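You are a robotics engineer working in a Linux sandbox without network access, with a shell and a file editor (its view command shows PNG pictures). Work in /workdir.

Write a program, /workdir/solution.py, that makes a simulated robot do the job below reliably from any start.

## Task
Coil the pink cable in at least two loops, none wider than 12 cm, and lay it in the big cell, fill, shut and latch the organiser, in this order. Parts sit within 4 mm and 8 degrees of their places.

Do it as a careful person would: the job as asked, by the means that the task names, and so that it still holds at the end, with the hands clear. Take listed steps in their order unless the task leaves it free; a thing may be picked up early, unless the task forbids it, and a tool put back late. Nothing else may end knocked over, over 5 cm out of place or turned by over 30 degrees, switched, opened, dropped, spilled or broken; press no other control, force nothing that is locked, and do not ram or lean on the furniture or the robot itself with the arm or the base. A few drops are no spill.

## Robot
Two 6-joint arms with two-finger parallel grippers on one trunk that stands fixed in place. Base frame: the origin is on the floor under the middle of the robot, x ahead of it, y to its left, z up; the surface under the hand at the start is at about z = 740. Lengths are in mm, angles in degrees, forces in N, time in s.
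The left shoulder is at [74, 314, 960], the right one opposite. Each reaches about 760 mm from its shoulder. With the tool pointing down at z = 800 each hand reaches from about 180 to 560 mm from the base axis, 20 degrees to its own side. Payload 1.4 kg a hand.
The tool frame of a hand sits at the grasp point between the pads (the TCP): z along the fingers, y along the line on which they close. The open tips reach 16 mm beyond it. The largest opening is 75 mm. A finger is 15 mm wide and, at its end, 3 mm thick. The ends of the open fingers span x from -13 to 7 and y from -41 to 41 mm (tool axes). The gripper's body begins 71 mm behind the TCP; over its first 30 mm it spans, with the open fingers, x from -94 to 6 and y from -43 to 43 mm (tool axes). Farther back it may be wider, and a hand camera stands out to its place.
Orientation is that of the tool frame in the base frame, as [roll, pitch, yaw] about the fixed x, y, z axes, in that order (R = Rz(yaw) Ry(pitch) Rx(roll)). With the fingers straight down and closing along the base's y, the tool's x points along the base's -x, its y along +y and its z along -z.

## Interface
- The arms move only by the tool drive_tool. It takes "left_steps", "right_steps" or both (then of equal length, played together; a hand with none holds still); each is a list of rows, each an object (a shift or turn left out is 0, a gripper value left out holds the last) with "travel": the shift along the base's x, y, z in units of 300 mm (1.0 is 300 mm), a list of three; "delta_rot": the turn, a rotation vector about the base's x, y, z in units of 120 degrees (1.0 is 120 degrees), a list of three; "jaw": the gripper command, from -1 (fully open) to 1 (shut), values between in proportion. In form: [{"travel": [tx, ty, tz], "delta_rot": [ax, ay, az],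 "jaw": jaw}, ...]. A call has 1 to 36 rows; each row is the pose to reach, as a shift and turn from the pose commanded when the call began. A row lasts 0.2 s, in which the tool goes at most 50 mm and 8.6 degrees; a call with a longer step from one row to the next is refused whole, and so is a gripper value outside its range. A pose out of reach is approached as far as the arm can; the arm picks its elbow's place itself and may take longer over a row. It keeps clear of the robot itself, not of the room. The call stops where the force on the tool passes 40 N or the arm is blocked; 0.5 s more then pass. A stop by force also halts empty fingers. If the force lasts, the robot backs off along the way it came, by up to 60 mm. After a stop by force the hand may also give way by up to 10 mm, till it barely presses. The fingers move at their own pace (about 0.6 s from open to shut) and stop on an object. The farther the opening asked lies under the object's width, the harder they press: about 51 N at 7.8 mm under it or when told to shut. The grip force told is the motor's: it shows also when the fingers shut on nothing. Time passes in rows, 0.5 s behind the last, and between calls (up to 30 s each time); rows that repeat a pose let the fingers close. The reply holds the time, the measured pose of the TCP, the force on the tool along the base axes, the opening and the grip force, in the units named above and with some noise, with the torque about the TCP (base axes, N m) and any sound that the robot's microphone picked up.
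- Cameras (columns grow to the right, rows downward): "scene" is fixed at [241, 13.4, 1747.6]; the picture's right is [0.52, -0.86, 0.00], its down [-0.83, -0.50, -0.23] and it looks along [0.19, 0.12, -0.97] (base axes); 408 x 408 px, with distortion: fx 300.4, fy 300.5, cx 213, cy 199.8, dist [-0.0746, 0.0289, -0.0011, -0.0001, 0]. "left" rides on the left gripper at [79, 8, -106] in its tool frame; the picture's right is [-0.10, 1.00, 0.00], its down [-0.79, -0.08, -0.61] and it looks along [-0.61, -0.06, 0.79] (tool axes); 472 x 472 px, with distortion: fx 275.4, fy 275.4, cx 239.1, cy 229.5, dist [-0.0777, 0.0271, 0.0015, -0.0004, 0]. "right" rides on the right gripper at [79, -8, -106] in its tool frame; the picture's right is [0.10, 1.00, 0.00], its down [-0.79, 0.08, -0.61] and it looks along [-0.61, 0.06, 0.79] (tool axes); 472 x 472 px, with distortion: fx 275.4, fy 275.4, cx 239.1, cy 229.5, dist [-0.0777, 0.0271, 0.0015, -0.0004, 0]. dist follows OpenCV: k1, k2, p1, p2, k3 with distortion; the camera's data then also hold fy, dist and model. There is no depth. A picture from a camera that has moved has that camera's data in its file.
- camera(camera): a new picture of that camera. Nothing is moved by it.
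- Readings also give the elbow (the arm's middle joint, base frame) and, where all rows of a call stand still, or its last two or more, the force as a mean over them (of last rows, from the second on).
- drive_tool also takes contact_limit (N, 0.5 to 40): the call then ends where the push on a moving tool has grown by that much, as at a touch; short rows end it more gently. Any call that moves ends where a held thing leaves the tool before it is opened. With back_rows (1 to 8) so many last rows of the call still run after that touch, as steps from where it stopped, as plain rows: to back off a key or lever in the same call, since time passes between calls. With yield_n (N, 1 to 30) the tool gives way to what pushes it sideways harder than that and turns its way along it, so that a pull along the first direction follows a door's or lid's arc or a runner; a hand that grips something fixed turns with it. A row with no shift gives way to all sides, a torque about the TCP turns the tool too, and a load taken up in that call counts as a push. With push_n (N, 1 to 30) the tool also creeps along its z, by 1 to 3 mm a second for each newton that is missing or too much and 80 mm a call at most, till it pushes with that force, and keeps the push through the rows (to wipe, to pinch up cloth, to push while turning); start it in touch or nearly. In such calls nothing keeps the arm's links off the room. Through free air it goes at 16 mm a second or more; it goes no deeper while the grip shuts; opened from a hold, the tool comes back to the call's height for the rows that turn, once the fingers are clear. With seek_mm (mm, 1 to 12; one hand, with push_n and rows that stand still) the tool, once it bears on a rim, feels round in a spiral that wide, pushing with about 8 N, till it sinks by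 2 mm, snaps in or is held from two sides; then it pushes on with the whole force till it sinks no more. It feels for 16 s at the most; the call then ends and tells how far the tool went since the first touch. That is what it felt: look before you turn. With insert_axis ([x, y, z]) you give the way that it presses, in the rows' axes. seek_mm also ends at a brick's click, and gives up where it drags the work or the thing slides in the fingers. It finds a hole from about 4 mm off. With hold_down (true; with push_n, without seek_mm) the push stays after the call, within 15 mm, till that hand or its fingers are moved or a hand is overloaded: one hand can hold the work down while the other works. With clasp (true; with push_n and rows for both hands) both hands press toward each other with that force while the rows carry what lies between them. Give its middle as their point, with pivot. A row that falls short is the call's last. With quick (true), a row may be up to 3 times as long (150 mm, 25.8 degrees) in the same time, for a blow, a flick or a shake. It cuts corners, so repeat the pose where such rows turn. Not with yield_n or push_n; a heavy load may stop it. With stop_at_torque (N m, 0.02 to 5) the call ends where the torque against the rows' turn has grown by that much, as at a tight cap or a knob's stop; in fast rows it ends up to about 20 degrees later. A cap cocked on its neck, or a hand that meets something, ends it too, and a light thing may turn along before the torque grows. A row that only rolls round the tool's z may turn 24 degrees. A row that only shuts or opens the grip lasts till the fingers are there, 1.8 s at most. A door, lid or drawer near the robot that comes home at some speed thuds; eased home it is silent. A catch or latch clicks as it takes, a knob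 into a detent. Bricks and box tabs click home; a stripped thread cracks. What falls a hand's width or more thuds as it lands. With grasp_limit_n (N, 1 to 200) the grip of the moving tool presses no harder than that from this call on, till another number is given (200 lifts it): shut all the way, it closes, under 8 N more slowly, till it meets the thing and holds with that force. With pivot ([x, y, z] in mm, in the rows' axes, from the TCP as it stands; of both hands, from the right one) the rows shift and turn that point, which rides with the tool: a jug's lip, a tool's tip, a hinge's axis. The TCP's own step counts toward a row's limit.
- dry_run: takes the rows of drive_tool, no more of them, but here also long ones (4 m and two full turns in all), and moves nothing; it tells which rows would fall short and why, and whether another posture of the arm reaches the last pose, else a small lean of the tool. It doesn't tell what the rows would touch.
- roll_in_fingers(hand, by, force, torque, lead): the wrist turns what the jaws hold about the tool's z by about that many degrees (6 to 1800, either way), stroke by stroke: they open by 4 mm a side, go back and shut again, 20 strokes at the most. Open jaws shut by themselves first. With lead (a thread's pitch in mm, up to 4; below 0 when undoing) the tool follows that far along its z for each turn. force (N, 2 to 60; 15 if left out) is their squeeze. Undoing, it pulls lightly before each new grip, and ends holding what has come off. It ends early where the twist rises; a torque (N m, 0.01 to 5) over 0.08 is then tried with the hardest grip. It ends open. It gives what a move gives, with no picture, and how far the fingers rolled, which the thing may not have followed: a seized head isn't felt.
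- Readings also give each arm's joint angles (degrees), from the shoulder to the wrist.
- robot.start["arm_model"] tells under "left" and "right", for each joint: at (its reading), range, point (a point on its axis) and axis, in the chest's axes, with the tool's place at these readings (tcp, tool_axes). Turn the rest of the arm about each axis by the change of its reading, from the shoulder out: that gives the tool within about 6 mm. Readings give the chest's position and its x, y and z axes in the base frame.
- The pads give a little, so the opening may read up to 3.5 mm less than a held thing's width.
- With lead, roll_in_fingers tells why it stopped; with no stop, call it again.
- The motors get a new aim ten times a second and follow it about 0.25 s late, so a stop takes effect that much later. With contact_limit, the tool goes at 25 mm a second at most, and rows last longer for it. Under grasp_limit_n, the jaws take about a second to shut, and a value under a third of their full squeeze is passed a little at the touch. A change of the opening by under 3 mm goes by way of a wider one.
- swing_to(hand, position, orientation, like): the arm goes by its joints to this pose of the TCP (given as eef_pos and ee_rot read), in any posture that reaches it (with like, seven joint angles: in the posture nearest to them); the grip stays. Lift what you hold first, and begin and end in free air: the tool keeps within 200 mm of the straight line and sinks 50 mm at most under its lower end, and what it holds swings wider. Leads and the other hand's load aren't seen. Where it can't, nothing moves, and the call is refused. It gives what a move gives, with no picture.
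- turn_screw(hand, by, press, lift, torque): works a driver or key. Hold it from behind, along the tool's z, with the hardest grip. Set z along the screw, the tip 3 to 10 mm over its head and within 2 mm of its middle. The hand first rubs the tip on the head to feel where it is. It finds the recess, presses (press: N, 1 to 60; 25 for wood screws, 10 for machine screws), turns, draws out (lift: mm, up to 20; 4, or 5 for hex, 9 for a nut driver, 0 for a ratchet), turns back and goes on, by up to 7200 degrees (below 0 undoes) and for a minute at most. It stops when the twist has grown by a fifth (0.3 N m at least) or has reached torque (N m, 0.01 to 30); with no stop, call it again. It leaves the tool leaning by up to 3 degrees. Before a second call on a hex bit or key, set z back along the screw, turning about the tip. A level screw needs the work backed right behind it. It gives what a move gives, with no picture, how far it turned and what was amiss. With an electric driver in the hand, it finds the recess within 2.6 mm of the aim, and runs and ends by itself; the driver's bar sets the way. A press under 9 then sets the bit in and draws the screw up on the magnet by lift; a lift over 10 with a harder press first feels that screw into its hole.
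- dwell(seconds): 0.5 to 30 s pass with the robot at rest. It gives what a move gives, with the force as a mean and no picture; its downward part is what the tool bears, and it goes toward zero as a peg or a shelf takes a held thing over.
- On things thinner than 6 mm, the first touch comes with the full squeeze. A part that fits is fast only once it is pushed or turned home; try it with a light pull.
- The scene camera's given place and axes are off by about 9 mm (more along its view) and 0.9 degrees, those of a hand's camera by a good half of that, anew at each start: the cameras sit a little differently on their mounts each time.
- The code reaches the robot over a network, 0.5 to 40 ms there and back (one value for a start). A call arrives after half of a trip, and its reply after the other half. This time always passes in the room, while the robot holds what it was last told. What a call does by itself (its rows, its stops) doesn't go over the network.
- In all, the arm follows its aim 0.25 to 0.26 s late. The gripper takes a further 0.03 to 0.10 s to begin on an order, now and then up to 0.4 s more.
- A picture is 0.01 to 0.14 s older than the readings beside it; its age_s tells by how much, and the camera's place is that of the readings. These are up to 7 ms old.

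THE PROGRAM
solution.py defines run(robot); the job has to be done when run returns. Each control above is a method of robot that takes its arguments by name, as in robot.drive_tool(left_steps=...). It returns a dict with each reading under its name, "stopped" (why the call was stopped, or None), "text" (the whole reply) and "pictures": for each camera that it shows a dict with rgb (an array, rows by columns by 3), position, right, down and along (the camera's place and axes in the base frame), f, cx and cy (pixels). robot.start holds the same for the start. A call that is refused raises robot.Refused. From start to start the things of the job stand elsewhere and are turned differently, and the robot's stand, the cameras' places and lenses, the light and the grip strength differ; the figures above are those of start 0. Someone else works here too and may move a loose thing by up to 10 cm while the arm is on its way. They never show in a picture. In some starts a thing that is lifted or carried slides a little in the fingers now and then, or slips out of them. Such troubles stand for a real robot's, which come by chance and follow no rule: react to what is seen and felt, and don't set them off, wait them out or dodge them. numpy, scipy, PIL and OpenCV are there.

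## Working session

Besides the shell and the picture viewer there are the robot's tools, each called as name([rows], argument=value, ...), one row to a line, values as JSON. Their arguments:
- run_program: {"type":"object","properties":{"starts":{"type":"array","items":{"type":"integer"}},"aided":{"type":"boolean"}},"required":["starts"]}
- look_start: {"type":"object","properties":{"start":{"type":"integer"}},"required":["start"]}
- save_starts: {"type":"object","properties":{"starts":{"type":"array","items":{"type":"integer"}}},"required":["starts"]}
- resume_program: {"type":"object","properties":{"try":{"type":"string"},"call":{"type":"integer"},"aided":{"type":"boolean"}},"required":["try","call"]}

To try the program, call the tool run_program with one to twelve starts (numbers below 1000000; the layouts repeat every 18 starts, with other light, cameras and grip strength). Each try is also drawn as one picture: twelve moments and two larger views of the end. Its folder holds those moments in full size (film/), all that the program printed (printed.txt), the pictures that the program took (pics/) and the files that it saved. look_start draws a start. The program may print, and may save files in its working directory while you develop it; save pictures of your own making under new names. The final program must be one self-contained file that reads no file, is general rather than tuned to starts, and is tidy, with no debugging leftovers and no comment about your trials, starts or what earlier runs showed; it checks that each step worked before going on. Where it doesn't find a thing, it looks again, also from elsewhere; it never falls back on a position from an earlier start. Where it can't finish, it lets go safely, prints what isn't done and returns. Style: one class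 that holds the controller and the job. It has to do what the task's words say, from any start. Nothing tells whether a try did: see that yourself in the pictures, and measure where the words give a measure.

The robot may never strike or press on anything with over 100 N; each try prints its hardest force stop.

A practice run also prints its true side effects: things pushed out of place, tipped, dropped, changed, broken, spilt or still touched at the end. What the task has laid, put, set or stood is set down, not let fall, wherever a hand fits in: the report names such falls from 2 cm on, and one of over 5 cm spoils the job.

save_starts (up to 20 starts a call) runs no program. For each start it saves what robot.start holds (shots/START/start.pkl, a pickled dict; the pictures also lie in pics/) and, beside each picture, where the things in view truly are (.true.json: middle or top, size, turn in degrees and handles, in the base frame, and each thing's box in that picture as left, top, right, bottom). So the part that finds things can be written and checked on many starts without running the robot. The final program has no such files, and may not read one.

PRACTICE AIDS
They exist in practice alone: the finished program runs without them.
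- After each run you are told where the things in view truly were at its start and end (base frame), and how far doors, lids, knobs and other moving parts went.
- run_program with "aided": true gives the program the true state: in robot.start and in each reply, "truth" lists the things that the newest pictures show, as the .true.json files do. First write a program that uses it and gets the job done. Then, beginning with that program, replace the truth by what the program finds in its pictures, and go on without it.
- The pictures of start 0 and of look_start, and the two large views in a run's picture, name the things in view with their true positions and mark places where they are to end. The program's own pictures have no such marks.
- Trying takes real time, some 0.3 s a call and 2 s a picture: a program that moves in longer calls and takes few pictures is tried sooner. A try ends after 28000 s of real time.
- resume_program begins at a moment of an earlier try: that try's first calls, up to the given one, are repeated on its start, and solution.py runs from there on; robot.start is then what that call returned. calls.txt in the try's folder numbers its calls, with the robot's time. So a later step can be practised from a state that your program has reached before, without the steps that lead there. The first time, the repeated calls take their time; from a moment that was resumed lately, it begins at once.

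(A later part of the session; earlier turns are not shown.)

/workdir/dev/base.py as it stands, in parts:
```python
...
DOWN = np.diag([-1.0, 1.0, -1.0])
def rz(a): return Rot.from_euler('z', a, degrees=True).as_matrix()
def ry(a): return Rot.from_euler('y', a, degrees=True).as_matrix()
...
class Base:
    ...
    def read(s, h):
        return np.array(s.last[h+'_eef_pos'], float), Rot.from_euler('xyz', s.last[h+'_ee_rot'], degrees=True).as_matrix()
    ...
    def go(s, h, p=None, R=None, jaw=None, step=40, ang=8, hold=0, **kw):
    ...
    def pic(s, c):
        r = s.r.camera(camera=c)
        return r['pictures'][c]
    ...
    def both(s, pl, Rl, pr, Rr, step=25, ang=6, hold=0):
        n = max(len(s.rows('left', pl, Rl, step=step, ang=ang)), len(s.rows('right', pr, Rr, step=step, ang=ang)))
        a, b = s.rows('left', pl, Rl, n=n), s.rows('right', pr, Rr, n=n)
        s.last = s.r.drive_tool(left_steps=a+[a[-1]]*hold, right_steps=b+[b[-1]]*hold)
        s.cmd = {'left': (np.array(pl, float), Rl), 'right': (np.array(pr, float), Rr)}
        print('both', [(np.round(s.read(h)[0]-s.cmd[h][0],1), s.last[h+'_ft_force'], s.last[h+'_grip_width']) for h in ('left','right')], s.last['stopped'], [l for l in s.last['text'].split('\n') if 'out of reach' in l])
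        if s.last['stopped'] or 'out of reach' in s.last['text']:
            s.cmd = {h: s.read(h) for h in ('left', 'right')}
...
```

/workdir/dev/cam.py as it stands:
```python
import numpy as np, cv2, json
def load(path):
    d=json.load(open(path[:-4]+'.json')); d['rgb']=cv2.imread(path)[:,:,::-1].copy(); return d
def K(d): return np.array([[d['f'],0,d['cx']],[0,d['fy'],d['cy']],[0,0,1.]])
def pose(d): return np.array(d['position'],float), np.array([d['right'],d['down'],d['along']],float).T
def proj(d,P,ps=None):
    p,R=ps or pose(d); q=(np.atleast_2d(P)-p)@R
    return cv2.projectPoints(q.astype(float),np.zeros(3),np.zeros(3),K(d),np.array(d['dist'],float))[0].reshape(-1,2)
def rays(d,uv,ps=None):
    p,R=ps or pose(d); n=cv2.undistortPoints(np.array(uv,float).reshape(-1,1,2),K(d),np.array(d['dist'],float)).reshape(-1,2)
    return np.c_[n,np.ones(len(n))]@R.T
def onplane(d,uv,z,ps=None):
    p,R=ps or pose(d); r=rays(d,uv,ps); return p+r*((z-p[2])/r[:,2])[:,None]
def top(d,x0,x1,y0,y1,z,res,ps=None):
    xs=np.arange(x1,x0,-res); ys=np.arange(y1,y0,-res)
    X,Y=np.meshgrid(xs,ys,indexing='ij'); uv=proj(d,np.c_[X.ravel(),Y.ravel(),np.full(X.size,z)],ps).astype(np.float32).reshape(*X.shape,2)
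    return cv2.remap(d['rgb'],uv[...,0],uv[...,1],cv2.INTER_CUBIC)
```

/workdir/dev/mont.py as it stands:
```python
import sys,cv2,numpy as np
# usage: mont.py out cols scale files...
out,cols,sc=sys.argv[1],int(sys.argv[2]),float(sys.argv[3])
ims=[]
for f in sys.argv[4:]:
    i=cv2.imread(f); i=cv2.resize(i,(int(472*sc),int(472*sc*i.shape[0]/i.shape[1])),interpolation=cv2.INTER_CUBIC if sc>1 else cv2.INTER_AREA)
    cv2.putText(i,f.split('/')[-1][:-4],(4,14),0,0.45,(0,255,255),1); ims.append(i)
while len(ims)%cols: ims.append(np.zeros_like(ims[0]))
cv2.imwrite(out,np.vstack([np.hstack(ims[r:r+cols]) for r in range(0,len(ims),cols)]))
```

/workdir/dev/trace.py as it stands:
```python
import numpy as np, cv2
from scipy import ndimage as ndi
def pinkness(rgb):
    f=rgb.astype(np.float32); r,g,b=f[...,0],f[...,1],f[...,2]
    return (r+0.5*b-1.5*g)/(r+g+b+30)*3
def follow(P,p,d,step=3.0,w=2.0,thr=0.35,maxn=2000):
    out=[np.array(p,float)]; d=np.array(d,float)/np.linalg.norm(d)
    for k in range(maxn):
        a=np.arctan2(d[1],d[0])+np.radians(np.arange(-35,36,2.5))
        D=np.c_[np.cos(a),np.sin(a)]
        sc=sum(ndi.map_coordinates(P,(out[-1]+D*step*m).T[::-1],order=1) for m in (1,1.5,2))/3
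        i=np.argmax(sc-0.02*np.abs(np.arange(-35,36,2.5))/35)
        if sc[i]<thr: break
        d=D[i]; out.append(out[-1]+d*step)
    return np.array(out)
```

View /workdir/v/a.png

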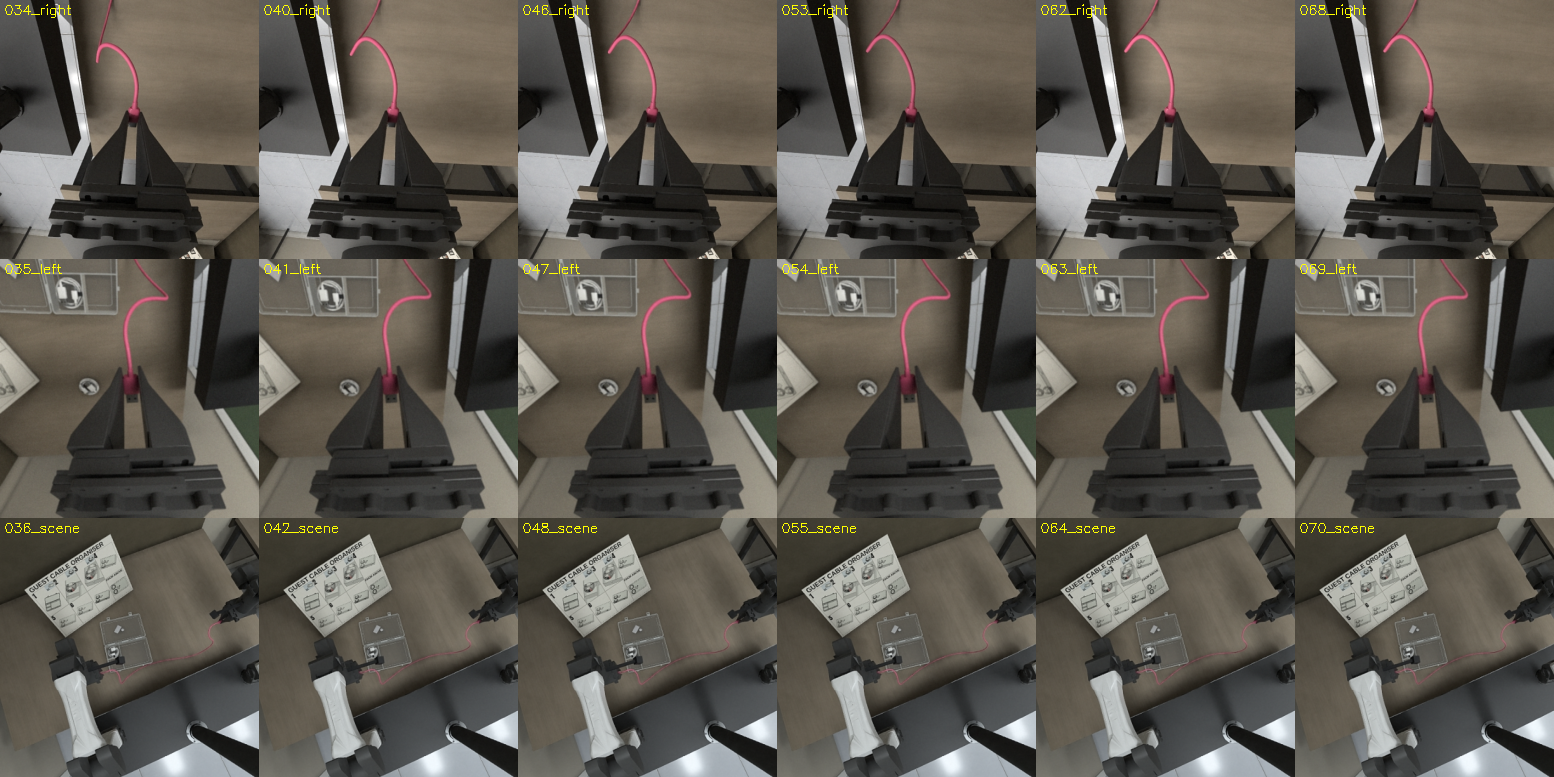

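```bash
cd /workdir
cat > dev/rod.py <<'EOF'
import numpy as np, mujoco, cv2
from scipy.spatial.transform import Rotation as Rot
from scipy.interpolate import splprep, splev
def resample(P,n):
    P=np.asarray(P,float); s=np.r_[0,np.cumsum(np.linalg.norm(np.diff(P,axis=0),axis=1))]
    t=np.linspace(0,s[-1],n); return np.c_[[np.interp(t,s,P[:,k]) for k in range(P.shape[1])]].T
def smooth(P,n=400):
    t,u=splprep(np.asarray(P,float).T,s=0); return np.array(splev(np.linspace(0,1,n),t)).T
def quat(R): return Rot.from_matrix(R).as_quat()[[3,0,1,2]]
class Rod:
    """shape: 2D polyline (mm) from the wide plug's back to the small plug's back. z=0 is the table."""
    def __init__(s,shape,Lgb=80,gj=0.7,mu=0.6,mub=0.4,ky=1/45,mw=0.2,ms=0.08,n=44,L=885,box=None,dt=0.002,keep=1.0):
        P=resample(shape,n+1); e=np.diff(P,axis=0); a=np.unwrap(np.arctan2(e[:,1],e[:,0]))
        a=np.r_[a[0],a,a[-1]]; l=L/n/1000; rho=0.02; EI=rho*9.81*(Lgb/1000)**3; s.EI=EI
        s.n=n; s.l=l; s.ky=ky*1000*l
        lens=np.r_[0.038,np.full(n,l),0.028]; s.lens=lens; mid=(n+2)//2; s.mid=mid
        k=EI/l; dmp=k*0.02; arm=max(k*dt*dt*1.0,2e-8)
        def geom(i,sg):
            c=sg*lens[i]/2
            if i==0: return f'<geom type="box" pos="{c} 0 0" size="0.019 0.0075 0.004" mass="{mw*rho}"/>'
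            if i==n+1: return f'<geom type="box" pos="{c} 0 0" size="0.014 0.0055 0.003" mass="{ms*rho}"/>'
            return f'<geom type="capsule" fromto="0 0 0 {sg*lens[i]} 0 0" size="0.0019" mass="{rho*l}"/>'
        def J(i): return ''.join(f'<joint name="{ax}{i}" axis="{v}" stiffness="{k*g}" damping="{dmp*g}" armature="{arm}"/>' for ax,v,g in (('z','0 0 1',1),('y','0 1 0',1),('x','1 0 0',gj)))
        fw=''.join(f'<body name="b{i}" pos="{lens[i-1]} 0 0">{J(i)}{geom(i,1)}' for i in range(mid+1,n+2))+'</body>'*(n+1-mid)
        bw=''.join(f'<body name="b{i}" pos="{0 if i==mid-1 else -lens[i+1]} 0 0">{J(i)}{geom(i,-1)}' for i in range(mid-1,-1,-1))+'</body>'*mid
        B=''
        if box is not None:
            w=lambda x,y,sx,sy,z=.0135,sz=.0135: f'<geom type="box" pos="{x} {y} {z}" size="{sx} {sy} {sz}" friction="{mub}" priority="2" contype="1" conaffinity="0"/>'
            B=f'<body pos="{box[0]/1000} {box[1]/1000} 0" euler="0 0 {box[2]}">'+w(0,.0335,.064,.1015,-.003,.005)+w(.063,.0335,.001,.1015)+w(-.063,.0335,.001,.1015)+w(0,-.067,.064,.001)+w(0,.067,.064,.001)+w(0,.134,.064,.001)+w(0,.1,.001,.033)+w(.031,.1,.028,.028,.012,.01)+\
              f'<geom type="box" pos="0.131 .0335 .0165" euler="0 8.4 0" size=".065 .1015 .002" friction="{mub}" priority="2" contype="1" conaffinity="0"/></body>'
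        H=''.join(f'<body name="h{h}" mocap="true" pos="0 0 2"/>'+''.join(f'<body name="f{h}{j}" mocap="true" pos="0 {j} 3"><geom type="box" size="0.005 0.002 0.03" pos="0 0 0.03" friction="0.8" priority="3" contype="1" conaffinity="0"/></body>' for j in (0,1)) for h in (0,1))
        E=''.join(f'<weld name="w{h}_{i}" body1="h{h}" body2="b{i}" active="false" solref="0.004 1" solimp="0.999 0.9999 0.001" torquescale="0.05"/>' for h in (0,1) for i in range(n+2))
        xml=f'''<mujoco><option timestep="{dt}" integrator="implicitfast" cone="elliptic" impratio="10" tolerance="1e-6" iterations="20" jacobian="sparse"/>
<default><geom friction="{mu}" solref="0.005 1" solimp="0.97 0.995 0.001"/></default>
<worldbody><geom type="plane" size="2 2 .1" priority="1" contype="1" conaffinity="0"/>{B}{H}<body name="b{mid}"><freejoint/>{geom(mid,1)}{fw}{bw}</body></worldbody><equality>{E}</equality></mujoco>'''
        s.m=m=mujoco.MjModel.from_xml_string(xml); s.d=d=mujoco.MjData(m); s.box=box
        s.bid=np.array([m.body(f'b{i}').id for i in range(n+2)])
        ids=[i for i in range(n+2) if i!=mid]
        s.qz=np.array([m.joint(f'z{i}').qposadr[0] for i in ids]); s.qy=s.qz+1; s.qx=s.qz+2
        ang=np.array([a[i]-a[i-1] if i>mid else a[i]-a[i+1] for i in ids])
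        d.qpos[s.qz]=ang; m.qpos_spring[s.qz]=ang*keep
        d.qpos[:3]=[*(P[mid-1]/1000),0.004]; d.qpos[3:7]=[np.cos(a[mid]/2),0,0,np.sin(a[mid]/2)]
        s.hand=[None,None]; s.log=[]; s.hp=[None,None]
        s.run(0.3)
    def pts(s):
        X=s.d.xpos[s.bid]; A=s.d.xmat[s.bid].reshape(-1,3,3)[:,:,0]; m=s.mid
        return 1000*np.vstack([X[:m]-A[:m]*s.lens[:m,None],X[m:],X[-1]+A[-1]*s.lens[-1]])
    def seg(s,i):
        P=s.pts(); return (P[i]+P[i+1])/2, s.d.xmat[s.bid[i]].reshape(3,3).copy()
    def plastic(s):
        q,r=s.d.qpos,s.m.qpos_spring; dz,dy=q[s.qz]-r[s.qz],q[s.qy]-r[s.qy]; n=np.hypot(dz,dy)+1e-9
        f=np.maximum(0,1-s.ky/n); r[s.qz]+=f*dz; r[s.qy]+=f*dy
    def run(s,T,fn=None):
        n=max(1,int(round(T/s.m.opt.timestep)))
        for k in range(n):
            if fn: fn((k+1)/n)
            mujoco.mj_step(s.m,s.d)
            if k%10==0: s.plastic()
    def setp(s,h,p,R):
        s.hp[h]=(np.array(p,float),R); s.d.mocap_pos[3*h]=np.array(p)/1000; s.d.mocap_quat[3*h]=quat(R)
    def grab(s,h,segs,p=None,R=None):
        segs=np.atleast_1d(segs); c,Rs=s.seg(segs[0])
        if p is None: p=c
        if R is None: R=Rot.from_euler('z',np.arctan2(Rs[1,0],Rs[0,0])).as_matrix()
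        s.setp(h,p,R)
        for i in segs:
            e=s.m.equality(f'w{h}_{i}').id; b=s.bid[i]; Rb=s.d.xmat[b].reshape(3,3); c=s.seg(i)[0]/1000
            s.m.eq_data[e,:3]=Rb.T@(c-s.d.xpos[b]); s.m.eq_data[e,3:6]=R.T@(c-np.array(p)/1000); s.m.eq_data[e,6:10]=quat(R.T@Rb); s.d.eq_active[e]=1
    def release(s,h):
        s.d.eq_active[h*(s.n+2):(h+1)*(s.n+2)]=0; s.hp[h]=None
    def move(s,T,*tg):
        """tg: (h, p, rotvec degrees)"""
        st=[(h,s.hp[h][0],np.array(p,float),s.hp[h][1],np.radians(rv)) for h,p,rv in tg]
        def fn(u):
            for h,p0,p1,R0,rv in st: s.setp(h,p0+(p1-p0)*u,Rot.from_rotvec(rv*u).as_matrix()@R0)
        s.run(T,fn)
    def snap(s,t=''): s.log.append((t,s.pts(),[None if h is None else h[0].copy() for h in s.hp]))
def draw(log,box=None,c=(0,0),span=400,size=260,cols=6):
    ims=[]
    for t,P,H in log:
        k=size/span; im=np.full((size+size//2,size,3),245,np.uint8)
        tp=lambda p:(int((size/2-(p[1]-c[1])*k)*16),int((size/2-(p[0]-c[0])*k)*16)); sd=lambda p:(tp(p)[0],int((size*1.5-4-p[2]*k)*16))
        if box is not None:
            R=Rot.from_euler('z',box[2],degrees=True).as_matrix()[:2,:2]
            Q=np.array([[62,66],[62,-66],[-62,-66],[-62,66]])@R.T+box[:2]
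            cv2.polylines(im,[np.int32([tp(q) for q in Q])],True,(90,90,90),1,cv2.LINE_AA,4)
            cv2.rectangle(im,sd([0,box[1]+66,27]),sd([0,box[1]-66,0]),(90,90,90),1,cv2.LINE_AA,4)
        for i in np.argsort(P[1:,2]+P[:-1,2]):
            z=(P[i,2]+P[i+1,2])/2; col=(140,60,230) if z<12 else (0,150,230) if z<27 else (200,120,0)
            w=4 if i==0 else 3 if i==len(P)-2 else 1
            cv2.line(im,tp(P[i]),tp(P[i+1]),col,w,cv2.LINE_AA,4); cv2.line(im,sd(P[i]),sd(P[i+1]),col,w,cv2.LINE_AA,4)
        for h in H:
            if h is not None: cv2.circle(im,tp(h),60,(0,140,0),1,cv2.LINE_AA,4)
        cv2.putText(im,str(t),(3,12),0,0.4,(0,0,0),1); im[:,-1]=0; im[-1]=0; ims.append(im)
    while len(ims)%cols: ims.append(np.zeros_like(ims[0]))
    return np.vstack([np.hstack(ims[r:r+cols]) for r in range(0,len(ims),cols)])
px1=[(292,130),(290,155),(285,180),(268,205),(240,217),(200,221),(160,218),(125,225),(95,245),(78,275),(68,310),(57,410),(64,455),(85,495),(125,522),(170,538),(260,555),(340,565),(400,568),(450,562),(490,548),(520,520),(545,472),(555,420),(558,360),(555,320),(538,287),(510,265),(465,254),(420,240),(396,218),(386,190),(386,160),(390,138)]
S1=smooth([(543-v*.6,-83-u*.6) for u,v in px1])
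px13=[(68,138),(55,163),(44,188),(22,202),(0,212),(-17,235),(-14,263),(0,283),(30,314),(62,337),(100,346),(140,342),(200,318),(260,293),(300,272),(320,238),(314,202),(285,178),(235,164),(200,168),(175,187),(155,210),(132,219),(113,210),(109,188),(120,168)]
S13=smooth([(533-v,12-u) for u,v in px13])
EOF
cat > dev/cal1.py <<'EOF'
import sys,time; sys.path.insert(0,'dev')
from rod import *; from cam import load,proj
from multiprocessing import Pool
def sim(kw):
    t=time.time(); r=Rod(S1,**kw); n=r.n
    r.grab(0,n+1); o=np.array([0,0,740+14]); out=[]
    for T,p,a in ((1.4,[402,-262,847],0),(1.6,[350,-263,996],0),(2.4,[400,-260,1198],-60),(2.6,[402,-259,1445],-60),(2.6,[400,-259,1199],60),(2.2,[401,-259,1004],40),(2.4,[397,-259,782],20)):
        R=Rot.from_euler('y',a,degrees=True).as_matrix()
        r.tilt=getattr(r,'tilt',0)+a; off=Rot.from_euler('y',r.tilt,degrees=True).apply([3,0,-12])
        r.move(T,(0,np.array(p)+off-[0,0,740],[0,a,0])); r.run(0.5); out.append(r.pts())
    r.release(0); r.run(1.5); out.append(r.pts()); print(kw,time.time()-t,r.d.time); return out
if __name__=='__main__':
    K=eval(sys.argv[1]); res=Pool(2).map(sim,K); ims=[]
    for j,f in enumerate([16,20,24,27,30,33,36,40]):
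        d=load(f'runs/005_start1/pics/{f:03d}_scene.png'); im=d['rgb'][:,:,::-1].copy()
        for o,c in zip(res,[(0,255,0),(255,200,0),(0,255,255),(255,0,0)]):
            cv2.polylines(im,[np.int32(proj(d,o[j]+[0,0,740])*16)],False,c,1,cv2.LINE_AA,4)
        ims.append(im[:,60:])
    cv2.imwrite('v/a.png',np.vstack([np.hstack(ims[:4]),np.hstack(ims[4:])]))
EOF
export OMP_NUM_THREADS=1; timeout 550 python3 dev/cal1.py "[dict(Lgb=60),dict(Lgb=80)]"
```

```text
{'Lgb': 60} 23.28012180328369 20.499999999999517
{'Lgb': 80} 24.708370685577393 20.499999999999517
```

View /workdir/v/a.png

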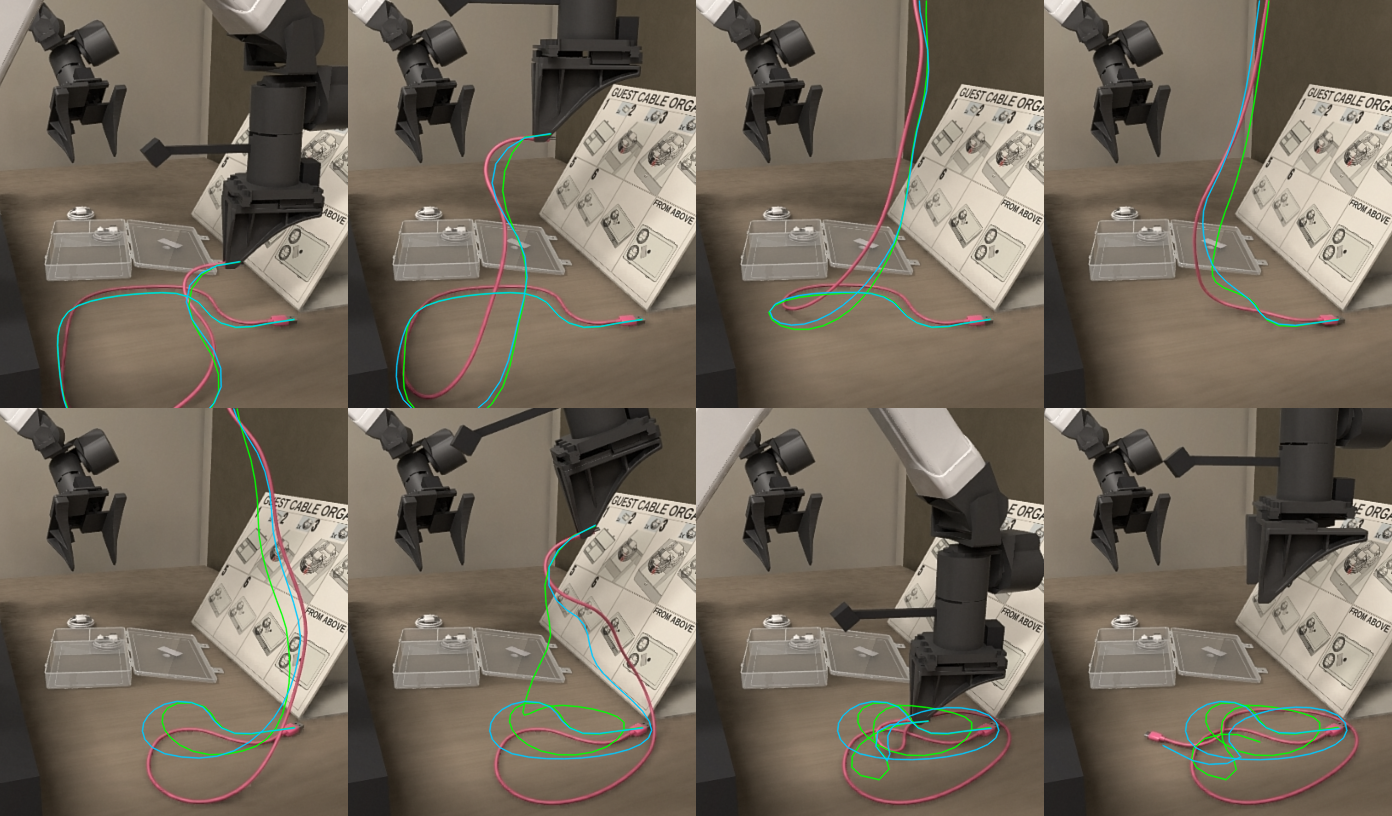

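```bash
cd /workdir; mv dev/trace.py dev/ctrace.py; cat > dev/cal2.py <<'EOF'
import sys,time; sys.path.insert(0,'dev')
from cal1 import *; from ctrace import pinkness
from scipy import ndimage as ndi
F=[16,20,24,27,30,33,36,40]; D=[load(f'runs/005_start1/pics/{f:03d}_scene.png') for f in F]
M=[np.argwhere(pinkness(d['rgb'])>0.5)[:,::-1] for d in D]
from scipy.spatial import cKDTree
def score(kw):
    o=sim(kw); sc=[]
    for d,m,P in zip(D,M,o):
        uv=proj(d,resample(P,400)+[0,0,740])+[-2,-3]
        sc.append(cKDTree(uv).query(m)[0].mean())
    return np.array(sc)
if __name__=='__main__':
    rng=np.random.default_rng(0); names=['Lgb','gj','mu','ky','mw','keep']
    mu=np.log([98,0.7,0.5,1/45,0.2,0.95]); sd=np.array([.12,.6,.4,.3,.5,.1]); al=[]
    with Pool(2) as p:
        for g in range(4):
            X=mu+sd*rng.standard_normal((14,6)); X[:,5]=np.minimum(X[:,5],0)
            K=[dict(zip(names,np.round(np.exp(x),4).tolist())) for x in X]
            for x,k,s in zip(X,K,p.map(score,K)): al.append((s.mean(),x,k,s))
            al.sort(key=lambda a:a[0]); E=np.array([a[1] for a in al[:5]]); mu=E.mean(0); sd=0.5*sd+0.5*E.std(0)
            print('GEN',g)
            for a in al[:6]: print('BEST',round(a[0],2),a[2],np.round(a[3],1),flush=True)
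EOF
export OMP_NUM_THREADS=1; nohup python3 dev/cal2.py > v/cal2.log 2>&1 &
sleep 560; grep -E "BEST|GEN" v/cal2.log | tail -7
```

```text
GEN 2
BEST 6.72 {'Lgb': 95.1287, 'gj': 1.0078, 'mu': 0.5388, 'ky': 0.018, 'mw': 0.0896, 'keep': 1.0} [5.9 9.8 7.5 8.1 4.5 6.3 4.9 6.7]
BEST 6.83 {'Lgb': 98.8056, 'gj': 1.0523, 'mu': 0.7677, 'ky': 0.0311, 'mw': 0.2491, 'keep': 1.0} [5.9 9.4 5.7 8.7 5.5 5.8 6.5 7.1]
BEST 7.75 {'Lgb': 103.419, 'gj': 0.8451, 'mu': 0.7898, 'ky': 0.015, 'mw': 0.1362, 'keep': 0.9061} [ 6.2  9.2  4.5 14.6  7.8  7.   5.9  6.9]
BEST 7.97 {'Lgb': 104.2525, 'gj': 0.6654, 'mu': 0.6737, 'ky': 0.015, 'mw': 0.1312, 'keep': 1.0} [ 5.9  9.5  7.9 13.   8.2  5.6  6.3  7.4]
BEST 8.84 {'Lgb': 107.9822, 'gj': 0.7002, 'mu': 0.8122, 'ky': 0.0187, 'mw': 0.2784, 'keep': 0.9885} [ 5.9  9.1  6.9 11.9 11.6  9.7  7.6  8. ]
BEST 8.94 {'Lgb': 93.937, 'gj': 1.0446, 'mu': 0.5631, 'ky': 0.0307, 'mw': 0.2156, 'keep': 0.9692} [ 6.   9.7  6.5  8.8  8.6 10.4 11.  10.4]
```

```bash
cd /workdir; grep -E "BEST|GEN" v/cal2.log | tail -7
```

```text
GEN 3
BEST 6.32 {'Lgb': 98.1117, 'gj': 1.0369, 'mu': 0.5537, 'ky': 0.0128, 'mw': 0.2065, 'keep': 1.0} [ 5.9 10.2  8.6  7.7  3.9  4.2  3.8  6.1]
BEST 6.72 {'Lgb': 95.1287, 'gj': 1.0078, 'mu': 0.5388, 'ky': 0.018, 'mw': 0.0896, 'keep': 1.0} [5.9 9.8 7.5 8.1 4.5 6.3 4.9 6.7]
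BEST 6.83 {'Lgb': 98.8056, 'gj': 1.0523, 'mu': 0.7677, 'ky': 0.0311, 'mw': 0.2491, 'keep': 1.0} [5.9 9.4 5.7 8.7 5.5 5.8 6.5 7.1]
BEST 7.59 {'Lgb': 101.7838, 'gj': 1.0475, 'mu': 0.6231, 'ky': 0.0179, 'mw': 0.0943, 'keep': 0.9407} [ 6.   9.1  4.9 10.2  7.8  6.8  7.   9. ]
BEST 7.65 {'Lgb': 108.3053, 'gj': 0.644, 'mu': 0.8397, 'ky': 0.0237, 'mw': 0.1255, 'keep': 0.9858} [ 5.9  9.2  7.1 14.3  9.   5.1  5.4  5.1]
BEST 7.68 {'Lgb': 96.3174, 'gj': 0.9873, 'mu': 0.6664, 'ky': 0.0204, 'mw': 0.1001, 'keep': 1.0} [5.9 9.7 6.9 9.7 6.5 7.3 7.3 8.2]
```

```bash
cd /workdir
cat dev/base.py dev/cam.py dev/ctrace.py > solution.py; cat >> solution.py <<'EOF'

def run(robot):
    s = Base(robot)
    s.both([230,200,790], rz(90)@DOWN, [380,-480,800], rz(-70)@DOWN)
    s.go('right', [380,-480,752]); s.go('right', jaw=-0.3, hold=3)
    s.go('right', [380,-480,850]); s.go('right', [290,-60,900], DOWN)
    d = s.pic('right'); s.pic('scene')
    uv = np.argwhere(pinkness(d['rgb'])>0.5)[:,::-1]; P = onplane(d, uv, 742)
    a = P[np.abs(P[:,1]+20)<4].mean(0); b = P[np.abs(P[:,1]+50)<4].mean(0)
    g = (a+b)/2; yaw = np.degrees(np.arctan2(*(b-a)[[1,0]])); print(g, yaw)
    R = rz(yaw)@DOWN
    s.go('right', [g[0],g[1],800], R, jaw=-0.3, hold=1); s.pic('right')
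    s.go('right', [g[0],g[1],749], R, step=15, hold=1)
    s.go('right', jaw=1-2*7/75, hold=4); s.pic('right')
    s.both([230,220,820], rz(90)@DOWN, [g[0]+10,g[1]-30,750], rz(20)@DOWN); s.pic('right'); s.pic('scene')
    for yl, yr in ((350,-100),(480,-160),(600,-230),(620,-290)):
        s.both([260,yl,850], rz(90)@DOWN, [g[0]+20,yr,750], rz(20)@DOWN, step=12); s.pic('right'); s.pic('scene')
    s.go('right', jaw=-0.5, hold=3); s.go('right', [300,-290,900], DOWN); s.pic('right'); s.pic('scene')
    s.go('left', [260,400,950], rz(60)@DOWN); s.pic('scene')
    s.go('left', [260,400,1400], rz(10)@ry(-110)@DOWN); s.pic('scene')
    s.go('left', [260,400,1000], ry(-20)@DOWN, step=20); s.pic('scene')
    s.go('left', [260,400,770], DOWN, step=20); s.go('left', jaw=-0.5, hold=3); s.go('left', [250,400,950]); s.pic('scene'); s.pic('left')
    print(' '*1500)
EOF
```

```text
(no output)
```

resume_program(try="006_start13", call=26)

```text
start 13: the program ran to its end; ended at 81 s after 42 calls; force stops 2, the hardest at 40 N; side effects: none; picture: runs/009_start13/film.png
truly, at the start (base frame, mm): pink cable middle [277.0, -136.0, 742.0]; big cell top [363.0, 90.0, 742.0], turned -100.0 degrees; guest cable organiser middle [366.0, 123.0, 753.0], turned -100.0 degrees; strapped white cable middle [410.0, 183.0, 752.0], turned -100.0 degrees; strapped white cable middle [439.0, 411.0, 750.0], turned 117.0 degrees; small pink plug middle [364.0, -117.0, 743.0], turned -127.0 degrees; wide pink plug middle [401.0, -70.0, 744.0], turned -127.0 degrees; organiser lid middle [497.0, 101.0, 751.0], turned to 188.4 degrees (shut 0.0, open 200.0)
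truly, at the end (base frame, mm): pink cable middle [251.0, 322.0, 747.0]; big cell top [363.0, 90.0, 742.0], turned -100.0 degrees; guest cable organiser middle [366.0, 123.0, 753.0], turned -100.0 degrees; strapped white cable middle [410.0, 183.0, 752.0], turned -100.0 degrees; strapped white cable middle [439.0, 411.0, 750.0], turned 117.0 degrees; wide pink plug middle [278.0, 382.0, 749.0], turned 81.0 degrees; small pink plug middle [274.0, 37.0, 748.0], turned 75.0 degrees; organiser lid middle [497.0, 101.0, 751.0], turned to 188.4 degrees (shut 0.0, open 200.0)
truly, parts that move: organiser lid turns from 0 (shut) to 200 (open) degrees: 188.4 at the start, 188.4 to 188.4 on the way, 188.4 at the end; right organiser latch turns from 0 (shut) to 110 (open) degrees: 88 at the start, 88 to 88 on the way, 88 at the end
: the force on the tool passed its limit at 40 N (the readings are from after the stop); the commanded pose is now the measured one []
right cmd [327.5  14.6 845.4] err [-1.  -2.6 -1. ] rot [-0.5  0.1  0.2] F [-0.1, 0.1, -1.1] w 56.2 None t 62.3
right cmd [ 300. -290.  900.] err [ 0.8 -3.8  0.7] rot [-0.3  0.5  0.5] F [0.9, 1.3, -1.4] w 56.2 None t 64.4
left cmd [260. 400. 950.] err [ 0.6  5.1 -3.7] rot [ 0.6 -0.5 -0. ] F [1.8, 0.3, 0.1] w 14.4 None t 66.5
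left cmd [ 260.  400. 1400.] err [-0.2  4.3 -3.6] rot [ 0.6 -1.   0.2] F [0.8, 0.0, 0.8] w 14.4 None t 70.1
left cmd [ 260.  400. 1000.] err [-0.3  3.7 -0.6] rot [ 0.3 -1.7 -0.7] F [-1.2, 0.0, 1.1] w 14.4 None t 74.7
left cmd [260. 400. 770.] err [-0.2  3.6 -0.6] rot [-0.2 -1.5 -0.6] F [-0.3, -0.2, 0.9] w 14.4 None t 77.7
left cmd [260. 400. 770.] err [-0.4  3.8 -0.5] rot [-0.3 -1.5 -0.6] F [-0.2, 0.0, 0.1] w 55.9 None t 79.2
left cmd [250. 400. 950.] err [-0.2  1.5 -6.9] rot [-0.5 -0.6 -0.4] F [-1.7, -0.4, -2.2] w 55.9 None t 80.8
```

```bash
cd /workdir; R=$(ls -d runs/* | tail -1); echo $R; grep both $R/printed.txt | cut -c1-160; python3 dev/mont.py v/a.png 5 0.66 $(ls $R/pics/*scene.png | tail -11 | sed -n '1,2p;4,11p') $(ls $R/pics/*right.png | tail -7 | sed -n '2p;3p;6p;7p') $(ls $R/pics/*left.png | tail -1)
```

```text
runs/009_start13
both [(array([5.4, 3.1, 6.8]), [1.0, -0.8, 0.6], 14.4), (array([0.5, 1.6, 4.8]), [-2.6, 1.6, 0.4], 9.9)] None []
both [(array([0.5, 1.7, 2.3]), [1.3, -0.9, -1.0], 14.4), (array([-0.1,  5.1,  7.1]), [-2.4, -1.7, 2.6], 7.2)] None []
both [(array([ -4.9, -41.1,   6.8]), [1.2, -15.7, -4.6], 14.4), (array([15. , 84. , 23.9]), [-2.3, 14.8, 4.8], 8.4)] None []
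both [(array([ -12.3, -114.2,   20.7]), [5.7, -37.0, -7.8], 14.4), (array([ 27.3, 167.6,  60.2]), [-7.9, 37.0, 6.7], 9.5)] None []
both [(array([ -10., -247.,   30.]), [2.2, -2.4, -2.0], 14.4), (array([ 28.9, 255.8,  73.8]), [-1.2, 3.0, 1.6], 6.5)] stopped in row 2 (left hand): the force on
both [(array([ -15.3, -245.9,   39.2]), [-0.1, -0.1, -0.1], 14.4), (array([ 23.7, 304.6,  95.4]), [0.7, -0.4, -0.8], 6.1)] stopped in row 12 (right hand): the f
```

View /workdir/v/a.png

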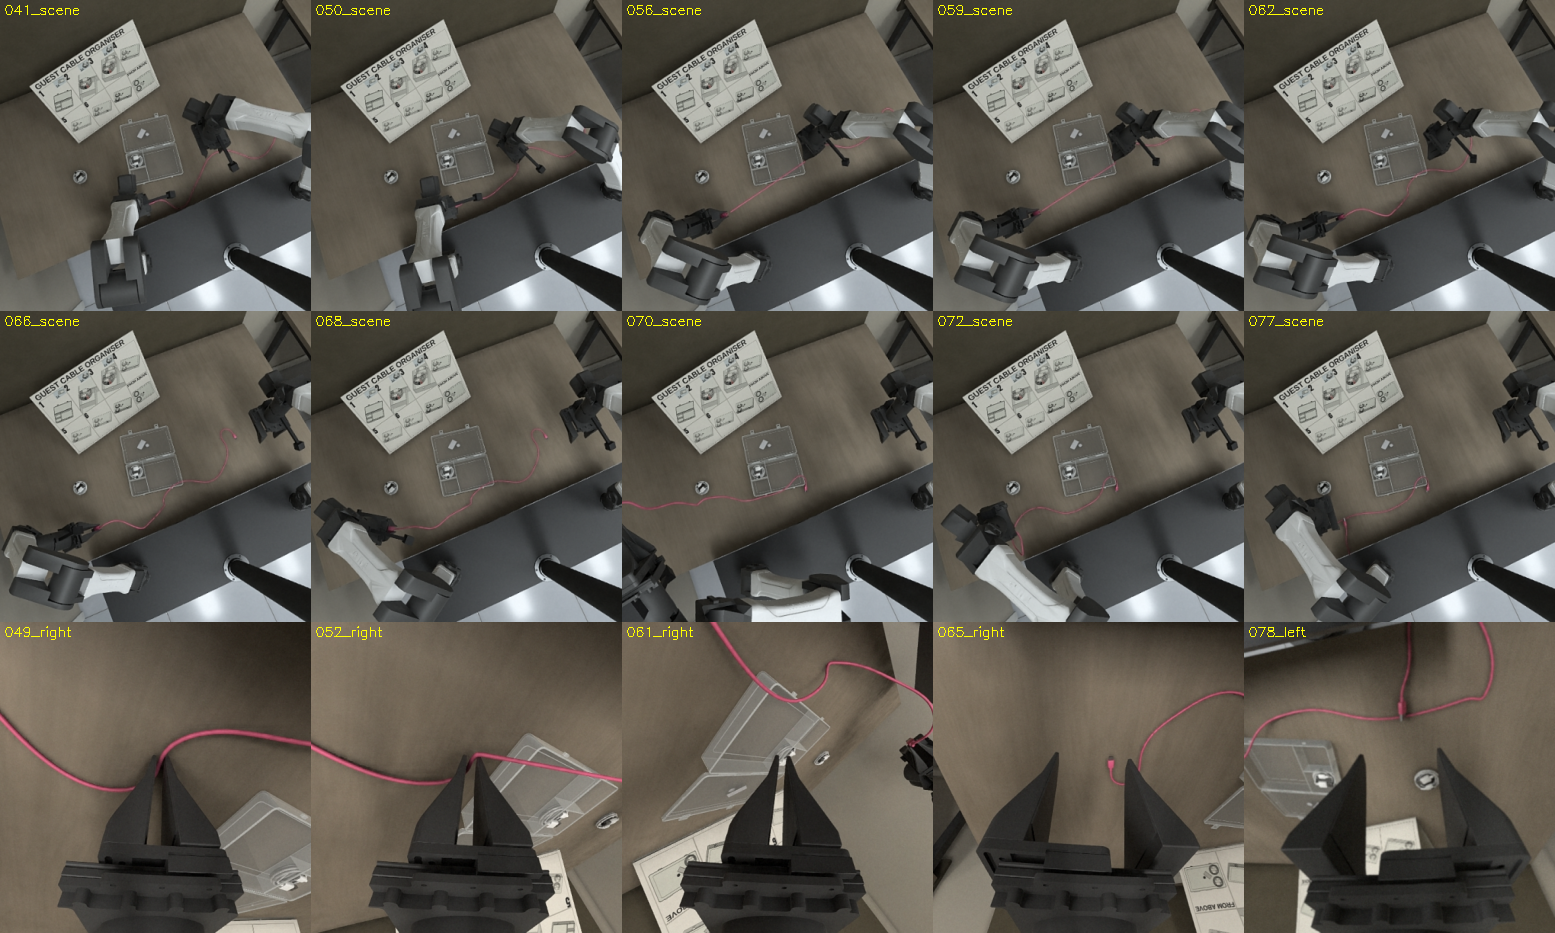

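```bash
cd /workdir
cat dev/base.py dev/cam.py dev/ctrace.py > solution.py; cat >> solution.py <<'EOF'

def run(robot):
    s = Base(robot)
    X = 250; Y = -300; PHI = 80; STEP = 75
    span = 915
    def bend(span, phi):
        s.both([X,Y+span+10,800], rz(90)@DOWN, [X,Y,765], rz(-90)@DOWN, hold=1)
        span = np.linalg.norm(s.read('left')[0]-s.read('right')[0]); print('span', span)
        s.go('right', R=rz(-90+phi)@DOWN, hold=1)
        s.both([X,Y+span-5,800], rz(90)@DOWN, [X,Y,752], rz(-90+phi-25)@DOWN)
        s.go('right', jaw=0.3, hold=2)
        s.go('right', [X,Y,800], step=25)
        return span
    span = bend(span, 100)
    for k in range(9):
        s.go('right', [X,Y+20,860], rz(-90)@DOWN, jaw=-1)
        d = s.pic('right')
        uv = np.argwhere(pinkness(d['rgb'])>0.5)[:,::-1]; P = onplane(d, uv, 745)
        def at(y):
            Q = P[np.abs(P[:,1]-y)<3]; return Q[Q[:,0] < Q[:,0].min()+6].mean(0)
        a, b = at(Y+STEP-10), at(Y+STEP+10); g = (a+b)/2
        yaw = np.degrees(np.arctan2(*(a-b)[[1,0]])); print('grasp', g, yaw)
        R = rz(yaw)@DOWN
        s.go('right', [g[0],g[1],790], R, jaw=0.3)
        s.go('right', [g[0],g[1],749], R, step=15, hold=1)
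        s.go('right', jaw=1, hold=2)
        s.go('right', [g[0],g[1],765])
        span = bend(span-STEP, PHI)
    s.go('right', [X,Y-20,860], rz(-90)@DOWN, jaw=-1); s.pic('right'); s.pic('scene')
    print(' '*1500)
EOF
```

```text
(no output)
```

resume_program(try="006_start13", call=26)

```text
start 13: the program ran to its end; ended at 176 s after 107 calls; force stops 0; side effects: guest lead a is still touched; picture: runs/010_start13/film.png
truly, at the start (base frame, mm): pink cable middle [277.0, -136.0, 742.0]; big cell top [363.0, 90.0, 742.0], turned -100.0 degrees; guest cable organiser middle [366.0, 123.0, 753.0], turned -100.0 degrees; strapped white cable middle [410.0, 183.0, 752.0], turned -100.0 degrees; strapped white cable middle [439.0, 411.0, 750.0], turned 117.0 degrees; small pink plug middle [364.0, -117.0, 743.0], turned -127.0 degrees; wide pink plug middle [401.0, -70.0, 744.0], turned -127.0 degrees; organiser lid middle [497.0, 101.0, 751.0], turned to 188.4 degrees (shut 0.0, open 200.0)
truly, at the end (base frame, mm): pink cable middle [214.0, 51.0, 743.0]; big cell top [363.0, 90.0, 742.0], turned -100.0 degrees; guest cable organiser middle [366.0, 123.0, 753.0], turned -100.0 degrees; strapped white cable middle [410.0, 183.0, 752.0], turned -100.0 degrees; strapped white cable middle [439.0, 411.0, 750.0], turned 117.0 degrees; wide pink plug middle [249.0, 170.0, 792.0], turned -4.0 degrees; small pink plug middle [240.0, -244.0, 744.0], turned 174.0 degrees; organiser lid middle [497.0, 101.0, 751.0], turned to 188.4 degrees (shut 0.0, open 200.0)
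truly, parts that move: organiser lid turns from 0 (shut) to 200 (open) degrees: 188.4 at the start, 188.4 to 188.4 on the way, 188.4 at the end
 1.8, 102.3,   4.9]), [-0.7, 0.3, -0.4], 14.4), (array([ 2.1, 38.8, 41.7]), [-0.7, 0.4, 0.9], 0.0)] None ['left hand out of reach, approached as far as the arm can: row 1 (row 1: joint 6 at its end (1 is at the shoulder); short by 19.0 mm and 0.0 degrees)']
span 417.00399278663986
right cmd [ 252.1 -261.2  806.7] err [-3.9 -2.6 -0.9] rot [-0.7  0.1 -0.5] F [-2.2, -0.2, 0.8] w 0.0 None t 170.7
both [(array([ 1.6, 43.3,  3.5]), [-0.6, 0.3, -0.8], 14.4), (array([ 1.2, 30.2, 44.9]), [-1.3, 0.0, 0.0], 0.0)] None ['left hand out of reach, approached as far as the arm can: row 1 (row 1: joint 6 at its end (1 is at the shoulder); short by 8.0 mm and 0.0 degrees)']
right cmd [ 251.2 -269.8  796.9] err [-0.1 -0.9 -0.3] rot [ 0.1 -0.  -0.2] F [0.0, 0.0, 0.5] w 25.8 None t 172.7
right cmd [ 250. -300.  800.] err [-0.5 -0.9 -3. ] rot [ 0.   0.4 -0.5] F [0.4, 0.1, -0.2] w 25.8 None t 173.7
right cmd [ 250. -320.  860.] err [ 0.1 -0.9 -2.6] rot [ 0.3 -0.  -0.2] F [0.6, 0.9, 0.3] w 74.9 None t 176.2
```

```bash
cd /workdir; R=$(ls -d runs/* | tail -1); echo $R; grep -E "span|grasp|reach|stopped" $R/printed.txt | cut -c1-200; python3 dev/mont.py v/a.png 4 0.8 $(ls $R/pics/*right.png | tail -11) $(ls $R/pics/*scene.png | tail -1)
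```

```text
runs/010_start13
span 912.6155926785385
grasp [ 242.98186767 -225.39636692  745.        ] -141.81036533254698
['right hand out of reach, approached as far as the arm can: row 4 (row 4: joint 6 at its end (1 is at the shoulder); short by 8.0 mm and 4.0 degrees)']
['right hand out of reach, approached as far as the arm can: row 1 (row 1: joint 6 at its end (1 is at the shoulder); short by 13.0 mm and 4.0 degrees)']
['right hand out of reach, approached as far as the arm can: row 1 (row 1: joint 6 at its end (1 is at the shoulder); short by 31.0 mm and 0.0 degrees)']
span 849.055869775364
grasp [ 241.66477945 -225.44624849  745.        ] -141.05159906901596
['right hand out of reach, approached as far as the arm can: row 4 (row 4: joint 6 at its end (1 is at the shoulder); short by 6.0 mm and 3.0 degrees)']
['right hand out of reach, approached as far as the arm can: row 1 (row 1: joint 6 at its end (1 is at the shoulder); short by 13.0 mm and 4.0 degrees)']
['right hand out of reach, approached as far as the arm can: row 1 (row 1: joint 6 at its end (1 is at the shoulder); short by 27.0 mm and 0.0 degrees)']
span 784.7759744028865
grasp [ 241.49859365 -225.55626284  745.        ] -140.80080372144533
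['right hand out of reach, approached as far as the arm can: row 4 (row 4: joint 6 at its end (1 is at the shoulder); short by 7.0 mm and 3.0 degrees)']
['right hand out of reach, approached as far as the arm can: row 1 (row 1: joint 6 at its end (1 is at the shoulder); short by 13.0 mm and 4.0 degrees)']
['right hand out of reach, approached as far as the arm can: row 1 (row 1: joint 6 at its end (1 is at the shoulder); short by 28.0 mm and 0.0 degrees)']
span 720.4052262442298
grasp [ 241.30749066 -225.63053317  745.        ] -140.81849099924196
['right hand out of reach, approached as far as the arm can: row 4 (row 4: joint 6 at its end (1 is at the shoulder); short by 6.0 mm and 4.0 degrees)']
['right hand out of reach, approached as far as the arm can: row 1 (row 1: joint 6 at its end (1 is at the shoulder); short by 13.0 mm and 4.0 degrees)']
['right hand out of reach, approached as far as the arm can: row 1 (row 1: joint 6 at its end (1 is at the shoulder); short by 27.0 mm and 0.0 degrees)']
span 657.1813372274049
grasp [ 243.27055326 -225.43772433  745.        ] -140.11572779054674
['right hand out of reach, approached as far as the arm can: row 4 (row 4: joint 6 at its end (1 is at the shoulder); short by 6.0 mm and 3.0 degrees)']
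['right hand out of reach, approached as far as the arm can: row 1 (row 1: joint 6 at its end (1 is at the shoulder); short by 13.0 mm and 4.0 degrees)']
['right hand out of reach, approached as far as the arm can: row 1 (row 1: joint 6 at its end (1 is at the shoulder); short by 23.0 mm and 0.0 degrees)']
span 591.5446052496802
grasp [ 247.43881303 -225.43010044  745.        ] -139.42080570871448
['right hand out of reach, approached as far as the arm can: row 4 (row 4: joint 6 at its end (1 is at the shoulder); short by 7.0 mm and 4.0 degrees)']
['right hand out of reach, approached as far as the arm can: row 1 (row 1: joint 6 at its end (1 is at the shoulder); short by 12.0 mm and 4.0 degrees)']
['right hand out of reach, approached as far as the arm can: row 1 (row 1: joint 6 at its end (1 is at the shoulder); short by 22.0 mm and 0.0 degrees)']
span 529.2683818253269
grasp [ 249.29501485 -225.46148976  745.        ] -137.45828359916507
['right hand out of reach, approached as far as the arm can: row 4 (row 4: joint 6 at its end (1 is at the shoulder); short by 13.0 mm and 7.0 degrees)']
['right hand out of reach, approached as far as the arm can: row 1 (row 1: joint 6 at its end (1 is at the shoulder); short by 13.0 mm and 3.0 degrees)']
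['right hand out of reach, approached as far as the arm can: row 1 (row 1: joint 6 at its end (1 is at the shoulder); short by 26.0 mm and 0.0 degrees)']
span 467.3441237460892
grasp [ 253.67081988 -225.26680886  745.        ] -136.5513987646413
['right hand out of reach, approached as far as the arm can: row 4 (row 4: joint 6 at its end (1 is at the shoulder); short by 12.0 mm and 6.0 degrees)']
['right hand out of reach, approached as far as the arm can: row 1 (row 1: joint 6 at its end (1 is at the shoulder); short by 12.0 mm and 3.0 degrees)']
['right hand out of reach, approached as far as the arm can: row 1 (row 1: joint 6 at its end (1 is at the shoulder); short by 27.0 mm and 0.0 degrees)']
both [(array([ 0.9, 55.7,  4.7]), [-1.6, 1.6, 0.9], 14.4), (array([ 0.7, 39.5, 40.4]), [-0.3, 0.8, 0.6], 0.0)] None ['left hand out of reach, approached as far as the arm can: row 1 (row 1: joint 6 at
span 418.50063321337996
both [(array([ 1.5, 43.5,  4.6]), [-1.0, 0.8, 0.3], 14.4), (array([ 0.7, 32.6, 43.1]), [-0.6, -0.6, 1.1], 0.0)] None ['left hand out of reach, approached as far as the arm can: row 1 (row 1: joint 6 a
grasp [ 254.03838548 -225.3057751   745.        ] -136.46593689289233
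['right hand out of reach, approached as far as the arm can: row 4 (row 4: joint 6 at its end (1 is at the shoulder); short by 12.0 mm and 6.0 degrees)']
['right hand out of reach, approached as far as the arm can: row 1 (row 1: joint 6 at its end (1 is at the shoulder); short by 12.0 mm and 3.0 degrees)']
['right hand out of reach, approached as far as the arm can: row 1 (row 1: joint 6 at its end (1 is at the shoulder); short by 28.0 mm and 0.0 degrees)']
both [(array([  1.8, 102.3,   4.9]), [-0.7, 0.3, -0.4], 14.4), (array([ 2.1, 38.8, 41.7]), [-0.7, 0.4, 0.9], 0.0)] None ['left hand out of reach, approached as far as the arm can: row 1 (row 1: joint 
span 417.00399278663986
both [(array([ 1.6, 43.3,  3.5]), [-0.6, 0.3, -0.8], 14.4), (array([ 1.2, 30.2, 44.9]), [-1.3, 0.0, 0.0], 0.0)] None ['left hand out of reach, approached as far as the arm can: row 1 (row 1: joint 6 a
```

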